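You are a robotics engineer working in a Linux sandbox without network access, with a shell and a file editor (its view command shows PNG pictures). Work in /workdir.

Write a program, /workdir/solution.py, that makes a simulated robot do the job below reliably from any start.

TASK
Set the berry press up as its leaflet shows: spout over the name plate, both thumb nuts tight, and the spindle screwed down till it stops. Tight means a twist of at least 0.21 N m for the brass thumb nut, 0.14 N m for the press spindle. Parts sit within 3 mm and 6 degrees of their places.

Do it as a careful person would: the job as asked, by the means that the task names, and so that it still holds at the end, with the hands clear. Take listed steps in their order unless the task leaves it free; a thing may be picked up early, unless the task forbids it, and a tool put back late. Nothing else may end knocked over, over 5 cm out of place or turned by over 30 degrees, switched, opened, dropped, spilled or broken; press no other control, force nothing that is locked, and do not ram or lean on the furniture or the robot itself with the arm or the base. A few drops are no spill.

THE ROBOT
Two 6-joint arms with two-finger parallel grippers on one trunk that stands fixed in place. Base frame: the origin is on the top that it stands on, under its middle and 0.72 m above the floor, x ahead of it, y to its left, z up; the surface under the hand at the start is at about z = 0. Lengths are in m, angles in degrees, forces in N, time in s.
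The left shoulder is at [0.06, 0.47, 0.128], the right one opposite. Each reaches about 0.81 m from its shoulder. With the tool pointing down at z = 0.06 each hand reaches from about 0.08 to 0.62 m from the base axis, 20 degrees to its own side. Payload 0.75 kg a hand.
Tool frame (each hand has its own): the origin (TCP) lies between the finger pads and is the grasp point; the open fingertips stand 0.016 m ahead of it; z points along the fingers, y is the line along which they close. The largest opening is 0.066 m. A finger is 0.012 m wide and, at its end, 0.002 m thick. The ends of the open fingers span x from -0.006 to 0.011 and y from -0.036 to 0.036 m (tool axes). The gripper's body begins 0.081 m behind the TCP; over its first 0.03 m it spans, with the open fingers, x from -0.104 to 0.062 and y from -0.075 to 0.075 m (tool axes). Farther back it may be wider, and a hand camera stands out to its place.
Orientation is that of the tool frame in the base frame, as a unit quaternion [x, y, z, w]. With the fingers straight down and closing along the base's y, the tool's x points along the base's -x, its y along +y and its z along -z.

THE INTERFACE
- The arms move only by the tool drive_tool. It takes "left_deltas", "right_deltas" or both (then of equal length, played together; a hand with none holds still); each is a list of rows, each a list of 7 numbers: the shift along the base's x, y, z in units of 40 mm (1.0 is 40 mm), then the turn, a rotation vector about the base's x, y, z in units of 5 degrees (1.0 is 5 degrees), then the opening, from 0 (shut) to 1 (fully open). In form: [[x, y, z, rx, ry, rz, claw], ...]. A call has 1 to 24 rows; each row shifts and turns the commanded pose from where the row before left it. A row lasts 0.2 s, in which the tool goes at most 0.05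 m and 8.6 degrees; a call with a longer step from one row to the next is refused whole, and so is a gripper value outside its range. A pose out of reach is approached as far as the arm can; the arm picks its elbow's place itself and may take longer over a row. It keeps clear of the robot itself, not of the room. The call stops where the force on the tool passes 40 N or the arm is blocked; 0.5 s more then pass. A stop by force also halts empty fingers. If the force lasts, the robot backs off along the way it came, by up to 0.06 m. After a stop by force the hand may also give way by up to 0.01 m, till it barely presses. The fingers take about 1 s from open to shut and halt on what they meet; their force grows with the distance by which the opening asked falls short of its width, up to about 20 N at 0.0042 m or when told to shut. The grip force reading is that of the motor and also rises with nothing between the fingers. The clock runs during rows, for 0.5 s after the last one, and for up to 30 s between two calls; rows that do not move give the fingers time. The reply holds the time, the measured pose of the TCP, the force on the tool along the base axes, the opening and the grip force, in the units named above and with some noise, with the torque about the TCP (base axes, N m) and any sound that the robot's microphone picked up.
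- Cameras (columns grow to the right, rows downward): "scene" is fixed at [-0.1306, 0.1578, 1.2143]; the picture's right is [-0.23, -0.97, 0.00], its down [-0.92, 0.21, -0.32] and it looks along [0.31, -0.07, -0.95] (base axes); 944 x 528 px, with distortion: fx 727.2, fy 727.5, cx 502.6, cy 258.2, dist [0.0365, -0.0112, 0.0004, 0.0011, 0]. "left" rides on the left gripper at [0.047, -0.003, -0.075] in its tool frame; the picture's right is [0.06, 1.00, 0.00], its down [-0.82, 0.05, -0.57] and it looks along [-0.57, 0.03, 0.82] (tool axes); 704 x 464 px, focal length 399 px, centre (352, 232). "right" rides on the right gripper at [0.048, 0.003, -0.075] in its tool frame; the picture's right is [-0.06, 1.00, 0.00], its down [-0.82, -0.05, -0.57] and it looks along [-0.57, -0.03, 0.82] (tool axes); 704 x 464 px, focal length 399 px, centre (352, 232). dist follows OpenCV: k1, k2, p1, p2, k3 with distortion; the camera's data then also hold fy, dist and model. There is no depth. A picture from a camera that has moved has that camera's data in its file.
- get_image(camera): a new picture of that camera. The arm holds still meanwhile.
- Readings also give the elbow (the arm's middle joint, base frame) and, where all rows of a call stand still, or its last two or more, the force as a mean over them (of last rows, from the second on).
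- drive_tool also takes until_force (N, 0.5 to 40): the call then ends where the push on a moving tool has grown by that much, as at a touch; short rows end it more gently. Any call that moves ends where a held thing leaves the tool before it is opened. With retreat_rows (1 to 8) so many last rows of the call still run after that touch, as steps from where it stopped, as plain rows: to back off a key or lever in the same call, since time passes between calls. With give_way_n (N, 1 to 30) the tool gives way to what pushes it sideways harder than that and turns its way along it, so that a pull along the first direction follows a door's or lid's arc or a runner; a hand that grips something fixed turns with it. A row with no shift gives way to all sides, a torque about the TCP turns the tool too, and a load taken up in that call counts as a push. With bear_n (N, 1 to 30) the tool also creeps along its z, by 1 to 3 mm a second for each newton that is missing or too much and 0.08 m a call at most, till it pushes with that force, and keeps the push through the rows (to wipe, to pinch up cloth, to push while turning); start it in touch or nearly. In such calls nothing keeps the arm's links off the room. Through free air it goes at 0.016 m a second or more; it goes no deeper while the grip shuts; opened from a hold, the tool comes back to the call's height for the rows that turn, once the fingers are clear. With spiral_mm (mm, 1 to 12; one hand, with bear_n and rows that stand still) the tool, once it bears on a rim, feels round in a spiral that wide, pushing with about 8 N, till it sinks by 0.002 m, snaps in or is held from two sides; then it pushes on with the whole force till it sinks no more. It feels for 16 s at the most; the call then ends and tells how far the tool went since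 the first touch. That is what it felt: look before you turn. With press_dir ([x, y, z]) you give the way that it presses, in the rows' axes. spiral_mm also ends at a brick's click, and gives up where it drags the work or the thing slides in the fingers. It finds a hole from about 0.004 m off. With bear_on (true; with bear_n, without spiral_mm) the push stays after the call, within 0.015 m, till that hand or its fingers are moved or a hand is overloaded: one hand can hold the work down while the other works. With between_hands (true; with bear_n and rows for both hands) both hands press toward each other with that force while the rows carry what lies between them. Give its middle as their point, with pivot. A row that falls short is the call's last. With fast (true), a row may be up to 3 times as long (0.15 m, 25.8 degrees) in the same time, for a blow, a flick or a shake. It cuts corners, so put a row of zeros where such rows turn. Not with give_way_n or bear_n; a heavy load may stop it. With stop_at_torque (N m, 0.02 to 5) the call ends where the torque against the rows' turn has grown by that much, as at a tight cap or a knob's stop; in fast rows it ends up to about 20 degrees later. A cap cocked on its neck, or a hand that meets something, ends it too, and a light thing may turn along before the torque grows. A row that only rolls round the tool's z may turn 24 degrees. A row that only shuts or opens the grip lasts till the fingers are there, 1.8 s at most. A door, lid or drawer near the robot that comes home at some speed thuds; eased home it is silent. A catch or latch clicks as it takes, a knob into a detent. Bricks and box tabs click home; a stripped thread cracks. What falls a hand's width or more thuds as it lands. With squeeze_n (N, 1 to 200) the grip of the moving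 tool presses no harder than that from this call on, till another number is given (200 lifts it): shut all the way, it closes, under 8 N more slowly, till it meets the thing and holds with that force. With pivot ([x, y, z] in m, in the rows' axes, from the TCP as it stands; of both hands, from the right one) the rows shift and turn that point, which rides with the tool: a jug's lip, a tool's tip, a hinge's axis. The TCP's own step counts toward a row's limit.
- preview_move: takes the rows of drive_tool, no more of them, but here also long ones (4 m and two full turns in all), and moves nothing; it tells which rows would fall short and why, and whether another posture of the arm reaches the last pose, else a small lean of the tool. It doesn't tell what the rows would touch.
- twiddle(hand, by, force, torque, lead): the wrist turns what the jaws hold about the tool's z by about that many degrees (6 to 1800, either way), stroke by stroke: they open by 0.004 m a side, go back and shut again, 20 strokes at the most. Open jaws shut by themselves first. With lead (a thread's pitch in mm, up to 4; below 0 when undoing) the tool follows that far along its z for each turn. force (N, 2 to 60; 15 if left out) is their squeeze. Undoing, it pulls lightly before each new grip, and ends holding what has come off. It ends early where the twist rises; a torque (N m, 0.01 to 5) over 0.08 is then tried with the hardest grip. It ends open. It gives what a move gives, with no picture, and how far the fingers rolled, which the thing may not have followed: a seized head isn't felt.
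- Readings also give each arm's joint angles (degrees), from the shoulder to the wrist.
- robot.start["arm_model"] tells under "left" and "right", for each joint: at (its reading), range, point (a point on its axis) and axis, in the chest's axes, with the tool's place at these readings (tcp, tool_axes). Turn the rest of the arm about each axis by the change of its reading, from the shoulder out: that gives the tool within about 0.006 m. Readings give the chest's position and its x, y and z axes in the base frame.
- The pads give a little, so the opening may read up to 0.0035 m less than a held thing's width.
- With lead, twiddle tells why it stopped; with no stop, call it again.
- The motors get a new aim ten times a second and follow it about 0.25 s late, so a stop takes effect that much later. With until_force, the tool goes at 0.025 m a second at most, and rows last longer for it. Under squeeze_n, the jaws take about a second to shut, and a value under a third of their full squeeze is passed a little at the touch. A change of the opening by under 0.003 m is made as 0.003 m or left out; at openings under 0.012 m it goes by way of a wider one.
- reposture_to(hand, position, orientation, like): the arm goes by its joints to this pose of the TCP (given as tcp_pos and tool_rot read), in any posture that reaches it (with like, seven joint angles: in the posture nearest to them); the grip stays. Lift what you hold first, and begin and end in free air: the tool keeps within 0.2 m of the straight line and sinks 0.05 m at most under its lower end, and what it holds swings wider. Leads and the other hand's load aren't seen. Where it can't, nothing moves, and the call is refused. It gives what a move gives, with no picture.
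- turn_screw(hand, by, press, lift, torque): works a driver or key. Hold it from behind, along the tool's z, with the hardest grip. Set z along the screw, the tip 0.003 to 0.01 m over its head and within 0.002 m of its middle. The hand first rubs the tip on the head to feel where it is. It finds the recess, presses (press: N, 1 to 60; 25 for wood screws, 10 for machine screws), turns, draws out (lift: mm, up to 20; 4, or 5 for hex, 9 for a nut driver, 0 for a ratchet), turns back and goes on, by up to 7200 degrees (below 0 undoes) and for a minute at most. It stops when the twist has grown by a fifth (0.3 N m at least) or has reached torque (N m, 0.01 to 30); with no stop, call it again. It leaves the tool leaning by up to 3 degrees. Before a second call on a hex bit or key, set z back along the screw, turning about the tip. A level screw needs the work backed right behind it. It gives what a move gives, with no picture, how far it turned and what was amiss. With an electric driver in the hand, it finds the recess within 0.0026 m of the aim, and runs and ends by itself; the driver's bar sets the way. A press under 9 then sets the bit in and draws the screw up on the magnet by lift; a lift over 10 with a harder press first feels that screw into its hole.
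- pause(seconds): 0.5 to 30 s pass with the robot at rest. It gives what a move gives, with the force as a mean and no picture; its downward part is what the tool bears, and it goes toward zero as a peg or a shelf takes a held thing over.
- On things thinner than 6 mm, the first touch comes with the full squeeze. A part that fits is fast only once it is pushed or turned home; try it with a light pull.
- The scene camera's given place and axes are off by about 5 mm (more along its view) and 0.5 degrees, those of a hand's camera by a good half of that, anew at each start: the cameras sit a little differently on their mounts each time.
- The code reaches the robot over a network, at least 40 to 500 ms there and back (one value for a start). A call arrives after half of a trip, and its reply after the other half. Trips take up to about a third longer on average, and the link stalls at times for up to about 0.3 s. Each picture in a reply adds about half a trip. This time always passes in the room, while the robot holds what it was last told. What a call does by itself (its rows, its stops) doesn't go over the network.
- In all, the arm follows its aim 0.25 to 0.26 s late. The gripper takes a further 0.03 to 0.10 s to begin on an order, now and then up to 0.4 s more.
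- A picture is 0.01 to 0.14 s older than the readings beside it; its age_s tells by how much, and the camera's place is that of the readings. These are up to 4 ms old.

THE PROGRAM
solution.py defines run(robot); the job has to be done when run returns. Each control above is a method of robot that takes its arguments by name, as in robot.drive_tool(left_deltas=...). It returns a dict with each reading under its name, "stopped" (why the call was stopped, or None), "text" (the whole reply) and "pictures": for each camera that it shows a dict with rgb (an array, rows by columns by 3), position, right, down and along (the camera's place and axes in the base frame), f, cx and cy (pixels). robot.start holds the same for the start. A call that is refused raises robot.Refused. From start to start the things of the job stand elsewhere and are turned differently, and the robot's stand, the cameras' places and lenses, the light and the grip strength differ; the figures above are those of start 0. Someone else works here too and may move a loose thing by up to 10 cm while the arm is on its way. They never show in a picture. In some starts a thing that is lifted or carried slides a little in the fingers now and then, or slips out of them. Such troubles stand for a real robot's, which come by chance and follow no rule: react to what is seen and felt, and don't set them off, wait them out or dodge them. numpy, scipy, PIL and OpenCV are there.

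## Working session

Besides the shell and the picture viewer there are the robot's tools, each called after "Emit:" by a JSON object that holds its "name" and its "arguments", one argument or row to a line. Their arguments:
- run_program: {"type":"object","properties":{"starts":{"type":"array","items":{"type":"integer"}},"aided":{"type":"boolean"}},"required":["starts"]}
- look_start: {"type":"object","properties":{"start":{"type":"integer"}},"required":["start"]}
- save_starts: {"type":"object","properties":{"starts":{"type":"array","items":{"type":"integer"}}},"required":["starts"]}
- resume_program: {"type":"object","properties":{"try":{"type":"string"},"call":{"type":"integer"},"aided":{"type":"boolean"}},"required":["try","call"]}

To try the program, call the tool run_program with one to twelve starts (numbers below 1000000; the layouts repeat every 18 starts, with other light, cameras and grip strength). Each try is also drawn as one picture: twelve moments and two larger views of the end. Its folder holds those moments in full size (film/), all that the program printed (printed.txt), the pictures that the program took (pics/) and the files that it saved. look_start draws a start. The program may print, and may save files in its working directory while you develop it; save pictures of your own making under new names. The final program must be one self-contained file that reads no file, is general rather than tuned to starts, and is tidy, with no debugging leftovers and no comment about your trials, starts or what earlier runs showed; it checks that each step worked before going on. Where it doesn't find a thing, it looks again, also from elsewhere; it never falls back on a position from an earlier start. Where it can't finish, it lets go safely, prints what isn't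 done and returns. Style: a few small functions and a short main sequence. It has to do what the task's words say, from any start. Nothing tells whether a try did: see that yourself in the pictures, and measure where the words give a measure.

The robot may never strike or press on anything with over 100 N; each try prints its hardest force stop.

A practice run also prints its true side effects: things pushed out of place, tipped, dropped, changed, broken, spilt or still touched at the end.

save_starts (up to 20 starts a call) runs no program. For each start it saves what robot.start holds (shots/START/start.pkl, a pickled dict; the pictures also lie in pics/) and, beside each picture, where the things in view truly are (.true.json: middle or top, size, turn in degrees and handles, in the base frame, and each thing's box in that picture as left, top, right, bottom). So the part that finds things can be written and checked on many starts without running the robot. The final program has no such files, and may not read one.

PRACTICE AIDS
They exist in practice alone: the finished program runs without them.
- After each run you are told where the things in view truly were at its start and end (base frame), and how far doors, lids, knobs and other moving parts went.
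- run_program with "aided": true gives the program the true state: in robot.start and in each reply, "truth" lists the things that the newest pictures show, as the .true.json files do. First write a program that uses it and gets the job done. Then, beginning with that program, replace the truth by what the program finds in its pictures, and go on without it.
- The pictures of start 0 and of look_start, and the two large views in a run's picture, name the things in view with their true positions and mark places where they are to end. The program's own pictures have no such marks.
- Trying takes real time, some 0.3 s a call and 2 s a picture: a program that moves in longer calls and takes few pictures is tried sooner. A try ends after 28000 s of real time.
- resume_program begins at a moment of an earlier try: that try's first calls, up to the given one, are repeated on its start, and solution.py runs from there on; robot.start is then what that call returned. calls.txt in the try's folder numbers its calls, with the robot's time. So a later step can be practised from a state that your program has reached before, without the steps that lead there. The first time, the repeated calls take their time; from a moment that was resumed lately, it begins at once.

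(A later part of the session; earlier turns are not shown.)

```bash
cd /workdir && wc -l src/*.py dev/*.py && cat build.sh && cat src/a_geom.py src/b_arm.py
```

```text
   91 src/a_geom.py
  163 src/b_arm.py
  135 src/c_vision.py
  133 src/d_parts.py
  162 src/e_find.py
   78 src/f_plan.py
  208 src/g_task.py
   54 dev/collect.py
   72 dev/dev.py
   55 dev/e1.py
    2 dev/e2.py
 1153 total
#!/bin/bash
cd /workdir; cat src/*.py "$@" > solution.py; python3 -m py_compile solution.py && echo built $(wc -l < solution.py)
"""Sets up the berry press: pan, drum, plate, block, columns, yoke, thumb nuts, spindle.

The arms' readings are off by degrees, so both arms are first calibrated on pictures of the press
base. Each part is then found, picked, measured in the hand by both hand cameras, and lowered home.
Poses are 4 x 4 matrices; lengths are in m and angles in rad unless a name says otherwise.
"""
import copy
import itertools
from dataclasses import dataclass
from typing import Callable

import cv2
import numpy as np
from numpy.linalg import inv, norm
from scipy.ndimage import gaussian_filter1d
from scipy.spatial.transform import Rotation

DEG = np.pi / 180


class Trouble(Exception):
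    """A step that did not work."""


# ---------------------------------------------------------------- geometry

def frame(shift=(0, 0, 0), turn=(0, 0, 0)):
    pose = np.eye(4)
    pose[:3, :3] = cv2.Rodrigues(np.array(turn, float))[0]
    pose[:3, 3] = shift
    return pose


def spin(yaw):
    return frame(turn=(0, 0, yaw))


def twist(pose):
    return np.r_[pose[:3, 3], Rotation.from_matrix(pose[:3, :3]).as_rotvec()]


def carry(pose, points):
    return np.asarray(points) @ pose[:3, :3].T + pose[:3, 3]


def raised(pose, height):
    return frame((0, 0, height)) @ pose


def heading(pose):
    """Turn about the vertical, read off the y axis, which a leaning tool keeps level."""
    return np.arctan2(-pose[0, 1], pose[1, 1])


def tilt(pose):
    return np.arccos(np.clip(pose[2, 2], -1, 1))


def wrap(angle, period=2 * np.pi):
    return (angle + period / 2) % period - period / 2


def tool(position, yaw, lean=0.0):
    """A tool pose with the fingers down, their tips swung ahead by lean."""
    return frame(position, (0, 0, yaw)) @ frame(turn=(0, np.pi - lean, 0))


def corners(*spans):
    return np.array(list(itertools.product(*spans)), float)


def circle(radius, count=24, first=0.0):
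    angles = first + np.linspace(0, 2 * np.pi, count, endpoint=False)
    return np.c_[radius * np.cos(angles), radius * np.sin(angles)]


def oblong(half_x, half_y):
    return np.array([(1, -1), (1, 1), (-1, 1), (-1, -1)]) * (half_x, half_y)


def solve(residuals, start, spread, noise, rounds=4):
    """Robust least squares; spread is how far each unknown is expected to lie from zero."""
    x = np.array(start, float)
    for _ in range(rounds):
        r = residuals(x) / noise
        slope = np.array([(residuals(x + step) / noise - r) / 1e-3 for step in np.diag(spread) * 1e-3])
        weighted = slope / (1 + r ** 2)
        x -= spread * np.linalg.solve(weighted @ slope.T + np.eye(len(x)), weighted @ r + x / spread)
    return x


# ---------------------------------------------------------------- arms

OPENING = 0.066
TIP = 0.016
JOINT_LOW = np.array([-170, -88, 12, -170, 10, -168]) * DEG
JOINT_HIGH = np.array([170, 78, 160, 170, 123, 168]) * DEG


def finger_hulls(width):
    """Convex pieces of both fingers at this opening, in the tool frame."""
    hulls = []
    for side in (-1, 1):
        y = side * (width / 2 + np.array([0, 0.003, 0.02, 0.045]))
        hulls.append(np.r_[corners((-0.007, 0.008), y[:2], [TIP + 0.001]), corners((-0.025, 0.025), y[[0, 2]], [-0.048])])
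        hulls.append(corners((-0.028, 0.028), y[[0, 3]], (-0.045, -0.075)))
    return hulls


class Arm:
    """One arm, driven in true coordinates: its readings corrected for its stand and its joint offsets."""

    def __init__(self, robot, side):
        self.robot, self.side = robot, side
        self.inward = -1 if side == "left" else 1  # the way it turns toward the middle
        model = robot.start["arm_model"][side]
        shoulder, elbow, wrist = np.array(model["point"])[[1, 3, 5]]
        self.shoulder = shoulder + robot.start["chest position"]
        self.links = norm([elbow - shoulder, wrist - elbow, model["tcp"] - wrist], axis=1)
        self.stand, self.offsets, self.mount = np.eye(4), np.zeros(6), np.eye(4)
        self.play = np.zeros(6)  # how far each joint's command lies from the middle of its dead band
        self.claw = 1.0
        self.note(robot.start)
        self.lens = inv(self.reading) @ camera_pose(robot.start["pictures"][side])

    def forward(self, q):
        upper, fore, hand = self.links
        return (frame(self.shoulder, (0, 0, q[0])) @ frame(turn=(0, q[1], 0)) @ frame((0, 0, upper), (0, q[2], 0))
                @ frame((0, 0, fore), (0, 0, q[3])) @ frame(turn=(0, q[4], 0)) @ frame((0, 0, hand), (0, 0, q[5])))

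    def joints(self, pose):
        upper, fore, hand = self.links
        wrist = pose[:3, 3] - hand * pose[:3, 2] - self.shoulder
        bend = np.arccos(np.clip((wrist @ wrist - upper ** 2 - fore ** 2) / (2 * upper * fore), -1, 1))
        swing = np.arctan2(wrist[1], wrist[0])
        rise = np.arctan2(norm(wrist[:2]), wrist[2]) - np.arctan2(fore * np.sin(bend), upper + fore * np.cos(bend))
        rest = (spin(swing) @ frame(turn=(0, rise + bend, 0)))[:3, :3].T @ pose[:3, :3]
        return np.array([swing, rise, bend, np.arctan2(rest[1, 2], rest[0, 2]),
                         np.arccos(np.clip(rest[2, 2], -1, 1)), np.arctan2(rest[2, 1], -rest[2, 0])])

    def true(self, q):
        """The tool's true pose at these joint readings."""
        return self.stand @ self.forward(q + self.offsets)

    def aim(self, pose):
        """The joint readings at which the tool truly has this pose."""
        return self.joints(inv(self.stand) @ pose) - self.offsets

    def azimuth(self, point):
        return np.arctan2(point[1] - self.shoulder[1], point[0] - self.shoulder[0])

    @property
    def pose(self):
        return self.true(self.q)

    def note(self, reply):
        self.reply = reply
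        self.reading = frame(reply[self.side + "_tcp_pos"], Rotation.from_quat(reply[self.side + "_tool_rot"]).as_rotvec())
        self.q = self.joints(self.reading)
        self.width = reply[self.side + "_width"]

    def path(self, start, goal, shares):
        """Poses on the straight line, turning the way round that the wrist allows."""
        yaws = [self.azimuth(p[:3, 3]) + wrap(heading(p) - self.azimuth(p[:3, 3])) for p in (start, goal)]
        first, last = spin(-yaws[0]) @ start, spin(-yaws[1]) @ goal
        swing = twist(last @ inv(first))[3:]
        poses = [spin(yaws[0] + s * (yaws[1] - yaws[0])) @ frame(turn=s * swing) @ first for s in shares]
        for s, pose in zip(shares, poses):
            pose[:3, 3] = start[:3, 3] + s * (goal[:3, 3] - start[:3, 3])
        return poses

    def row(self, shift=(0, 0, 0), turn=(0, 0, 0)):
        return [float(v) for v in (*np.divide(shift, 0.04), *np.divide(turn, 5 * DEG), self.claw)]

    def drive(self, rows, **options):
        for first in range(0, len(rows), 24):
            self.note(self.robot.drive_tool(**{self.side + "_deltas": rows[first:first + 24]}, **options))
            if self.reply["stopped"]:
                break
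        return self.reply["stopped"]

    def follow(self, commands, **options):
        """Moves the command through these joint angles."""
        rows = []
        for a, b in itertools.pairwise(map(self.forward, commands)):
            shift, turn = b[:3, 3] - a[:3, 3], twist(b @ inv(a))[3:]
            pieces = int(max(norm(shift) / 0.045, norm(turn) / (8 * DEG))) + 1
            rows += [self.row(shift / pieces, turn / pieces)] * pieces
        return self.drive(rows + [self.row()] * (len(rows) > 3), **options)

    def step(self, goal, pace=0.028, **options):
        """One go at a pose; the command leads each moving joint by its dead band."""
        start, q = self.pose, self.q
        turn = sum(norm(twist(b @ inv(a))[3:]) for a, b in itertools.pairwise(self.path(start, goal, (0, 0.5, 1))))
        count = int(max(norm(goal[:3, 3] - start[:3, 3]) / pace, turn / (4.5 * DEG))) + 1
        even = np.linspace(0, 1, count + 1)
        route = np.array([self.aim(p) for p in self.path(start, goal, even - 0.04 * np.sin(2 * np.pi * even))])
        band = np.array([0.14, 0.6 + norm(goal[:2, 3] - self.shoulder[:2]), 0.35, 0.15, 0.17, 0.12]) * DEG
        leads = [self.play]
        for change in np.diff(route, axis=0):
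            way = np.sign(change) * (abs(change) * count > 0.05 * DEG)
            leads.append(np.where(way, way * np.clip(way * leads[-1], band, band + 0.6 * DEG), leads[-1]))
        commands = np.vstack([q + self.play, q + 0.2 * self.play + 0.8 * leads[1], route[1:] + leads[1:]])
        stopped = self.follow(commands, **options)
        slid = ((self.q - q) * way > np.maximum(0.12 * DEG, 0.5 * abs(route[-1] - q))) | (abs(self.q - q) > 2 * DEG)
        self.play = np.zeros(6) if stopped else np.where(slid, np.sign(leads[-1]) * band, commands[-1] - self.q)
        return stopped

    def roll(self, angle, sink=0.0, pace=7.9 * DEG, **options):
        """Turns the wrist alone, clockwise as seen from behind, while the hand sinks by so much."""
        start = self.q + self.play
        goal = start + self.aim(raised(self.pose, -sink)) - self.aim(self.pose)
        first, last = self.forward(start), self.forward(goal)
        count = int(abs(angle) / pace) + 1
        stopped = self.drive([self.row((last[:3, 3] - first[:3, 3]) / count, first[:3, 2] * angle / count)] * count + [self.row()], **options)
        self.play = np.zeros(6) if stopped else np.r_[goal[:5] - self.q[:5], 0]
        return stopped

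    def relax(self):
        self.follow([self.q + self.play, self.q])
        self.play = np.zeros(6)

    def miss(self, goal, point=(0, 0, 0)):
        """What a point of the tool frame lacks of its place at the goal."""
        return carry(goal, point) - carry(self.pose, point)

    def move(self, goal, within=0.012, point=(0, 0, 0), tries=4, pace=0.028):
        for _ in range(tries):
            if self.step(goal, pace):
                raise Trouble(f"the {self.side} arm was stopped: {self.reply['stopped']}")
            if norm(self.miss(goal, point) * (1, 1, 0.6)) < within and norm(twist(goal @ inv(self.pose))[3:]) < within * 8:
                return True
        return False

    def grip(self, width, **options):
        self.claw = min(width / OPENING, 1.0)
        self.drive([self.row()] * 3, **options)

    def camera(self, picture):
        """The true pose of the camera that took this picture."""
        return self.true(self.joints(camera_pose(picture) @ inv(self.lens))) @ self.lens @ self.mount

    def look(self):
        picture = self.robot.get_image(camera=self.side)["pictures"][self.side]
        view = View(picture, self.camera(picture))
        view.hide(carry(view.pose @ inv(self.lens @ self.mount), hull) for hull in finger_hulls(self.width))
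        return view

    def facing(self, target, yaw, lean, distance):
        """The tool pose that puts the target between the fingers in the picture, so far from the camera."""
        eye = tool((0, 0, 0), yaw, lean) @ self.lens
        return tool(target - eye[:3, 3] - distance * carry(eye, (0, -0.05, 1)) + distance * eye[:3, 3], yaw, lean)
```

```bash
cd /workdir && cat src/c_vision.py src/d_parts.py
```

```text
# ---------------------------------------------------------------- pictures

def camera_pose(picture):
    axes = np.c_[picture["right"], picture["down"], picture["along"]]
    return frame(picture["position"], Rotation.from_matrix(axes).as_rotvec())


class View:
    """A picture with its camera's pose. Colours are relative to the table's wood, hidden pixels are NaN."""

    def __init__(self, picture, pose=None):
        self.picture = picture
        self.pose = camera_pose(picture) if pose is None else pose
        self.posts = np.zeros((0, 4))  # upright cylinders that block the view: x, y, radius, top
        rgb = picture["rgb"].astype(np.float32) + 4
        some = rgb[::4, ::4].reshape(-1, 3)
        red, green, blue = some.T
        woody = (red > 90) & (green > 0.68 * red) & (green < 0.97 * red) & (blue < 0.82 * green) & (blue > 0.35 * green)
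        self.rgb = rgb / np.median(some[woody] if woody.sum() > 100 else some, axis=0)

    def project(self, points, pose=None):
        pose, picture = self.pose if pose is None else pose, self.picture
        local = (points - pose[:3, 3]) @ pose[:3, :3]
        flat = local[..., :2] / np.maximum(local[..., 2:], 0.004)
        if picture.get("dist") is not None:
            square = np.minimum((flat ** 2).sum(-1, keepdims=True), 1)
            flat = flat * (1 + picture["dist"][0] * square + picture["dist"][1] * square ** 2)
        return flat * picture["f"] + (picture["cx"] - 0.5, picture["cy"] - 0.5)

    def hide(self, hulls):
        mask = np.zeros(self.rgb.shape[:2], np.uint8)
        for hull in hulls:
            cv2.fillConvexPoly(mask, cv2.convexHull(self.project(hull).round().astype(np.int32)), 1)
        self.rgb = np.where(cv2.dilate(mask, np.ones((5, 5)))[..., None], np.float32("nan"), self.rgb)
        return self

    def screened(self, points):
        """Which points lie behind a post."""
        ray = self.pose[:3, 3] - points
        ray /= norm(ray[:, :2], axis=1, keepdims=True)
        toward = self.posts[:, :2] - points[:, None, :2]
        along = (toward * ray[:, None, :2]).sum(-1)
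        half = np.sqrt(np.maximum(self.posts[:, 2] ** 2 - (toward ** 2).sum(-1) + along ** 2, 0))
        height = points[:, 2:] + np.maximum(along - half, 0.012) * ray[:, 2:]
        return ((half > 0) & (along + half > 0.012) & (height < self.posts[:, 3])).any(1)

    def sample(self, pixels):
        u, v = np.clip(pixels, -9, 9999).astype(np.float32).transpose(2, 0, 1)
        return cv2.remap(self.rgb, u, v, cv2.INTER_LINEAR, borderValue=(np.nan,) * 3)


# An edge is a row of nine: its point, its direction, and the colour weights in which the side to its
# left, as the camera sees it, is higher. Weights of zero stand for any change of colour.
ANY, LIGHT, DARK = (0, 0, 0), (0.35, 0.35, 0.35), (-0.35, -0.35, -0.35)
GREEN, GREY, RED = (-1, 1, 0), (-0.6, 0, 0.6), (1, -1, 0)
WHITE, BROWN, BRASS = (0, 0, 0.7), (0.3, -0.8, -0.2), (0.2, 0, -1)


def line(start, end, count, colour=ANY):
    along = np.subtract(end, start)
    points = start + np.outer((np.arange(count) + 0.5) / count, along)
    return np.c_[points, np.tile([*along / norm(along), *colour], (count, 1))]


def arc(radius, z, count, colour=ANY, middle=0.0, half=np.pi, centre=(0, 0)):
    a = middle + half * ((2 * np.arange(count) + 1) / count - 1)
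    return np.c_[centre[0] + radius * np.cos(a), centre[1] + radius * np.sin(a), np.full(count, z),
                 -np.sin(a), np.cos(a), np.tile([0, *colour], (count, 1))]


def bearing(eye, centre=(0, 0)):
    return np.arctan2(eye[1] - centre[1], eye[0] - centre[0])


def near_arc(radius, z, eye, count, colour=ANY, half=1.2):
    return arc(radius, z, count, colour, bearing(eye), half)


def far_arc(radius, z, eye, count, colour=ANY, half=1.6):
    return arc(radius, z, count, colour, bearing(eye) + np.pi, half)


def flanks(radius, low, high, eye, count, colour=ANY, centre=(0, 0)):
    """The two outlines of an upright cylinder."""
    half = np.arccos(min(radius / norm(eye[:2] - centre), 1))
    right, left = (centre + radius * np.array([np.cos(a), np.sin(a)]) for a in bearing(eye, centre) + np.array([half, -half]))
    return np.r_[line((*right, low), (*right, high), count, colour), line((*left, high), (*left, low), count, colour)]


def prism(outline, low, high, eye, spacing, colour=ANY, inner=False):
    """The outline of an upright prism; with inner, also the top edges of the faces toward the eye."""
    edges = []
    for a, b in zip(outline, np.roll(outline, -1, axis=0)):
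        count = int(norm(b - a) / spacing) + 1
        seen = (b[1] - a[1]) * (eye[0] - a[0]) > (b[0] - a[0]) * (eye[1] - a[1])
        edges.append(line((*a, low if seen else high), (*b, low if seen else high), count, colour))
        if seen and inner:
            edges.append(line((*a, high), (*b, high), count))
    return np.vstack(edges)


def contrast(view, pose, edges, reach):
    """Each edge's pixel and normal, and the strength of its colour step at offsets along that normal."""
    pixels = view.project(carry(pose, edges[:, :3]))
    along = view.project(carry(pose, edges[:, :3] + 1e-4 * edges[:, 3:6])) - pixels
    along /= norm(along, axis=1, keepdims=True) + 1e-12
    normals = np.c_[-along[:, 1], along[:, 0]]
    offsets = np.arange(-reach - 2.5, reach + 2.6, 0.5)
    across = pixels[:, None] + offsets[:, None] * normals[:, None]
    profile = np.mean([view.sample(across + k * along[:, None]) for k in (-1, 0, 1)], axis=0)
    fall = -gaussian_filter1d(profile, 1.6, axis=1, order=1, truncate=3)[:, 5:-5]
    level = 0.4 + 0.6 * gaussian_filter1d(profile.mean(-1), 1.6, axis=1, truncate=3)[:, 5:-5]
    strength = np.where(edges[:, 6:].any(1)[:, None], (fall * edges[:, None, 6:]).sum(-1), 0.5 * norm(fall, axis=-1))
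    strength[view.screened(carry(pose, edges[:, :3]))] = np.nan
    return pixels, normals, offsets[5:-5], strength / level


def match(view, pose, edges, reach):
    """The edges found within reach (pixels): their model points, pixels and normals, and how many were in sight."""
    pixels, normals, offsets, strength = contrast(view, pose, edges, reach)
    in_sight = np.isfinite(strength[:, abs(offsets) < 1.1]).all(1)
    before, here, after = strength[:, :-2], strength[:, 1:-1], strength[:, 2:]
    peaks = np.where((here >= before) & (here > after), np.minimum(here, 0.06 + 0.1 * here), 0)
    best = np.arange(len(edges)), np.argmax(peaks * np.exp(-0.7 * (offsets[1:-1] / reach) ** 2), axis=1)
    found = in_sight & (peaks[best] > 0.008)
    before, here, after = before[best][found], here[best][found], after[best][found]
    shift = offsets[1:-1][best[1]][found] + 0.25 * (after - before) / (2 * here - before - after)
    return edges[found, :3], pixels[found] + shift[:, None] * normals[found], normals[found], in_sight.sum()


def misfit(view, pose, matched, camera=None):
    points, pixels, normals, _ = matched
    return ((view.project(carry(pose, points), camera) - pixels) * normals).sum(1)


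# ---------------------------------------------------------------- the kit
# Each part's frame stands at the middle of its foot. The base's x points away from the name plate.

BASE_OUTLINE = np.array([(0.075, -0.109), (0.075, 0.109), (-0.03, 0.109), (-0.075, 0.05), (-0.075, -0.05), (-0.03, -0.109)])
BASE_TOP, ROD_TOP, ROD_Y, ROD_RADIUS = 0.0215, 0.168, 0.088, 0.0039


def rod_edges(eye):
    return np.vstack([edges for rod in ((0, ROD_Y), (0, -ROD_Y)) for edges in (
        flanks(ROD_RADIUS, ROD_TOP - 0.014, ROD_TOP - 0.003, eye, 6, GREY, rod),
        arc(0.003, ROD_TOP, 4, GREY, bearing(eye, rod) + np.pi, 0.5, rod))])


def base_edges(eye):
    outline = prism(BASE_OUTLINE, 0, BASE_TOP, eye, 0.007, GREEN)
    name_plate = (outline[:, 0] < -0.074) & (outline[:, 2] == 0)
    return np.r_[outline[~name_plate], near_arc(0.0716, 0.028, eye, 16, LIGHT), rod_edges(eye)]


def pan_edges(eye):
    root, mouth = np.array([(-0.074, 0, 0.0177), (-0.096, 0, 0.0177)])
    side = np.cross(mouth - root, eye - root)
    side *= 0.0054 / norm(side)
    spout = np.r_[line(root + side, mouth + side, 12, WHITE), line(mouth - side, root - side, 12, WHITE)]
    return np.r_[arc(0.0669, 0.027, 48, WHITE), near_arc(0.0617, 0.0024, eye, 20, WHITE, 0.9), spout]


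def drum_edges(eye):
    edges = [near_arc(0.0525, z, eye, 12, np.multiply(side, GREY), 1.0) for z, side in ((0.0673, -1), (0.0593, 1), (0.0145, -1))]
    for slat in map(spin, np.arange(16) * 22.5 * DEG):
        ahead = slat[:2, 0] @ (eye[:2] - 0.05 * slat[:2, 0]) / norm(eye - (0, 0, 0.05))
        edges.append(line(*carry(slat, [(0.0449, -0.006, 0.075), (0.0449, 0.006, 0.075)]), 2, DARK))
        for side in (-1, 1):
            edges.append(line(*carry(slat, [(0.046, side * 0.0078, 0.075), (0.05, side * 0.0078, 0.075)][::-side]), 1, LIGHT))
            if ahead > 0.4:
                edges.append(line(*carry(slat, [(0.051, side * 0.0078, 0.025), (0.051, side * 0.0078, 0.056)][::side]), 3, LIGHT))
    return np.vstack(edges)


def plate_edges(eye):
    return np.r_[far_arc(0.0434, 0.0102, eye, 30, BROWN), near_arc(0.0434, 0, eye, 20),
                 near_arc(0.0434, 0.0102, eye, 16, LIGHT, 1.0), flanks(0.0108, 0.014, 0.032, eye, 4)]


def block_edges(eye):
    steel, wood = oblong(0.014, 0.014), oblong(0.021, 0.021)
    return np.r_[prism(steel, 0.04, 0.04, eye, 0.003, GREY), prism(wood, 0, 0.0392, eye, 0.005, inner=True)]


def column_edges(eye):
    return np.r_[flanks(0.0098, 0.004, 0.108, eye, 18), near_arc(0.0098, 0.0003, eye, 10, ANY, 1.1),
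                 arc(0.0044, 0.112, 14 * (eye[2] > 0.14), DARK), far_arc(0.0095, 0.112, eye, 8 * (eye[2] > 0.12), ANY, 1.2)]


def yoke_edges(eye):
    holes = [arc(0.0046, 0.016, 12, DARK, centre=(0, y)) for y in (-ROD_Y, ROD_Y)]
    return np.vstack([prism(oblong(0.015, 0.104), 0, 0.016, eye, 0.007, RED, inner=True), *holes])


def nut_edges(eye):
    face = prism(circle(0.0144, 12, 15 * DEG), 0.015, 0.015, eye, 0.0027, DARK)
    return np.r_[prism(circle(0.015, 12, 15 * DEG), 0.0054, 0.0142, eye, 0.0027), arc(0.0043, 0.015, 16),
                 face[face[:, :2] @ eye[:2] > 0.004 * norm(eye[:2])]]


def spindle_edges(eye):
    lobes = circle(0.0236 + 0.00165 * np.cos(8 * np.linspace(0, 2 * np.pi, 48, endpoint=False)), 48)
    shaft = flanks(0.0068, 0.004, 0.068 - 0.024 * (eye[2] - 0.07) / norm(eye[:2]), eye, 16 * (eye[2] < 0.07 + 1.2 * norm(eye[:2])))
    return np.r_[prism(lobes, 0.0733, 0.085, eye, 1, DARK), shaft]


# A tint gives the ranges of red over green, blue over green, and green, as logarithms relative to the wood.
ALL = (-9, 9)
BASE_GREEN, HOLDER_BLUE = ((-9, -0.35), (-9, 0.48), ALL), ((-9, -0.24), (0.42, 9), (-1.2, 0))
PAPER = ((-0.35, 0), (0.22, 0.7), (-0.4, 9))


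PAD = np.array([0.003, 0, 0.005])  # the middle of the fingers' hold, in the tool frame


def pinch(point, lean_deg, yaw=0.0, roll=0.0):
    return frame(point, (0, 0, yaw)) @ frame(turn=(roll, 0, 0)) @ tool((0, 0, 0), 0, lean_deg * DEG) @ frame(-PAD)


def wall_grips(radius, z, slope, angles_deg):
    return [spin(angle * DEG) @ pinch((radius, 0, z), lean, side * np.pi / 2, side * slope)
            for lean in (15, 25, 5, 35) for angle in angles_deg for side in (-1, 1)]


@dataclass(eq=False)
class Part:
    name: str
    edges: Callable
    tint: tuple
    face: np.ndarray  # the outline of the patch that has this tint
    face_z: float
    period: float  # it looks the same when turned by this
    posts: list  # upright cylinders that cover it: x, y, radius, top
    grips: list  # tool poses in its frame, the preferred ones first
    width: float  # between the fingers
    entry: float  # how far above its seat it meets what guides it
    slack: float  # how far off the middle it may be there
    rest: float = 0.0  # the height of its foot as it is laid out

    @property
    def yaws(self):
        """The turns among which its own is sought."""
        return [0] if self.period == ROUND else np.arange(0, self.period, min(self.period / 5, 5 * DEG))


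ROUND = 15 * DEG
PAN = Part("pan", pan_edges, PAPER, circle(0.063), 0.02, 360 * DEG, [(0, 0, 0.067, 0.027), (-0.085, 0, 0.015, 0.02)],
           wall_grips(0.0642, 0.022, 12 * DEG, [a for a in range(-135, 136, 15) if a % 60 != 30]), 0.004, 0.008, 0.001)
DRUM = Part("drum", drum_edges, ((0.7, 9), ALL, (-9, -1.3)), circle(0.04), 0.055, 22.5 * DEG,
            [(x, y, 0.007, 0.075) for x, y in circle(0.048)], wall_grips(0.048, 0.066, 0, [0]), 0.007, 0.026, 0.001)
PLATE = Part("plate", plate_edges, ((0.15, 0.7), (-0.5, 0.2), (-1.3, -0.1)), circle(0.042), 0.01, ROUND,
             [(0, 0, 0.044, 0.01), (0, 0, 0.011, 0.036)], [pinch((0, 0, 0.027), lean) for lean in (15, 25, 5, 35)], 0.022, 0.027, 0.0008)
BLOCK = Part("block", block_edges, ((-0.45, -0.03), (0.2, 0.9), ALL), circle(0.012), 0.04, 90 * DEG, [(0, 0, 0.028, 0.04)],
             [pinch((0, 0, 0.028), lean) for lean in (15, 25, 5, 35)], 0.042, 0.027, 0.0008)
COLUMN = Part("column", column_edges, ((0.05, 0.9), ALL, ALL), circle(0.009), 0.112, ROUND, [(0, 0, 0.01, 0.112)],
              [pinch((0, 0, 0.095), lean) for lean in (25, 35, 45)], 0.02, 0.1465, 0.0005, 0.026)
YOKE = Part("yoke", yoke_edges, ((0.7, 9), ALL, ALL), oblong(0.015, 0.104), 0.016, 180 * DEG,
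            [(0, y, 0.02, 0.02) for y in np.linspace(-0.09, 0.09, 7)],
            [pinch((0, 0, 0.014), lean, np.pi / 2) for lean in (10, 20, 30)], 0.03, 0.0345, 0.0005)
NUT = Part("nut", nut_edges, ((-0.1, 0.7), (-9, -0.3), ALL), circle(0.013), 0.013, 30 * DEG, [(0, 0, 0.015, 0.015)],
           [pinch((-0.003 * np.sin(lean * DEG), 0, 0.014), lean) for lean in (0, 10, 20, 30)], 0.029, 0.008, 0.0005)
SPINDLE = Part("spindle", spindle_edges, ((-0.45, 0.1), (0.1, 0.9), (-9, -0.5)), circle(0.023), 0.082, 45 * DEG,
               [(0, 0, 0.026, 0.086)], [pinch((0, 0, 0.076), lean, 22.5 * DEG) for lean in (0, 8, 16, 24)], 0.046, 0.008, 0.0006, 0.003)
BASE_POSTS = [(0, 0, 0.076, 0.028), (0.022, 0.058, 0.06, 0.022), (0.022, -0.058, 0.06, 0.022),
              (0, ROD_Y, 0.005, ROD_TOP), (0, -ROD_Y, 0.005, ROD_TOP)]
HOLDER_POSTS = [(0, y, 0.04, 0.026) for y in np.linspace(-0.08, 0.08, 5)] + [(0, y, 0.005, 0.046) for y in (-0.075, -0.015, 0.015, 0.075)]
```

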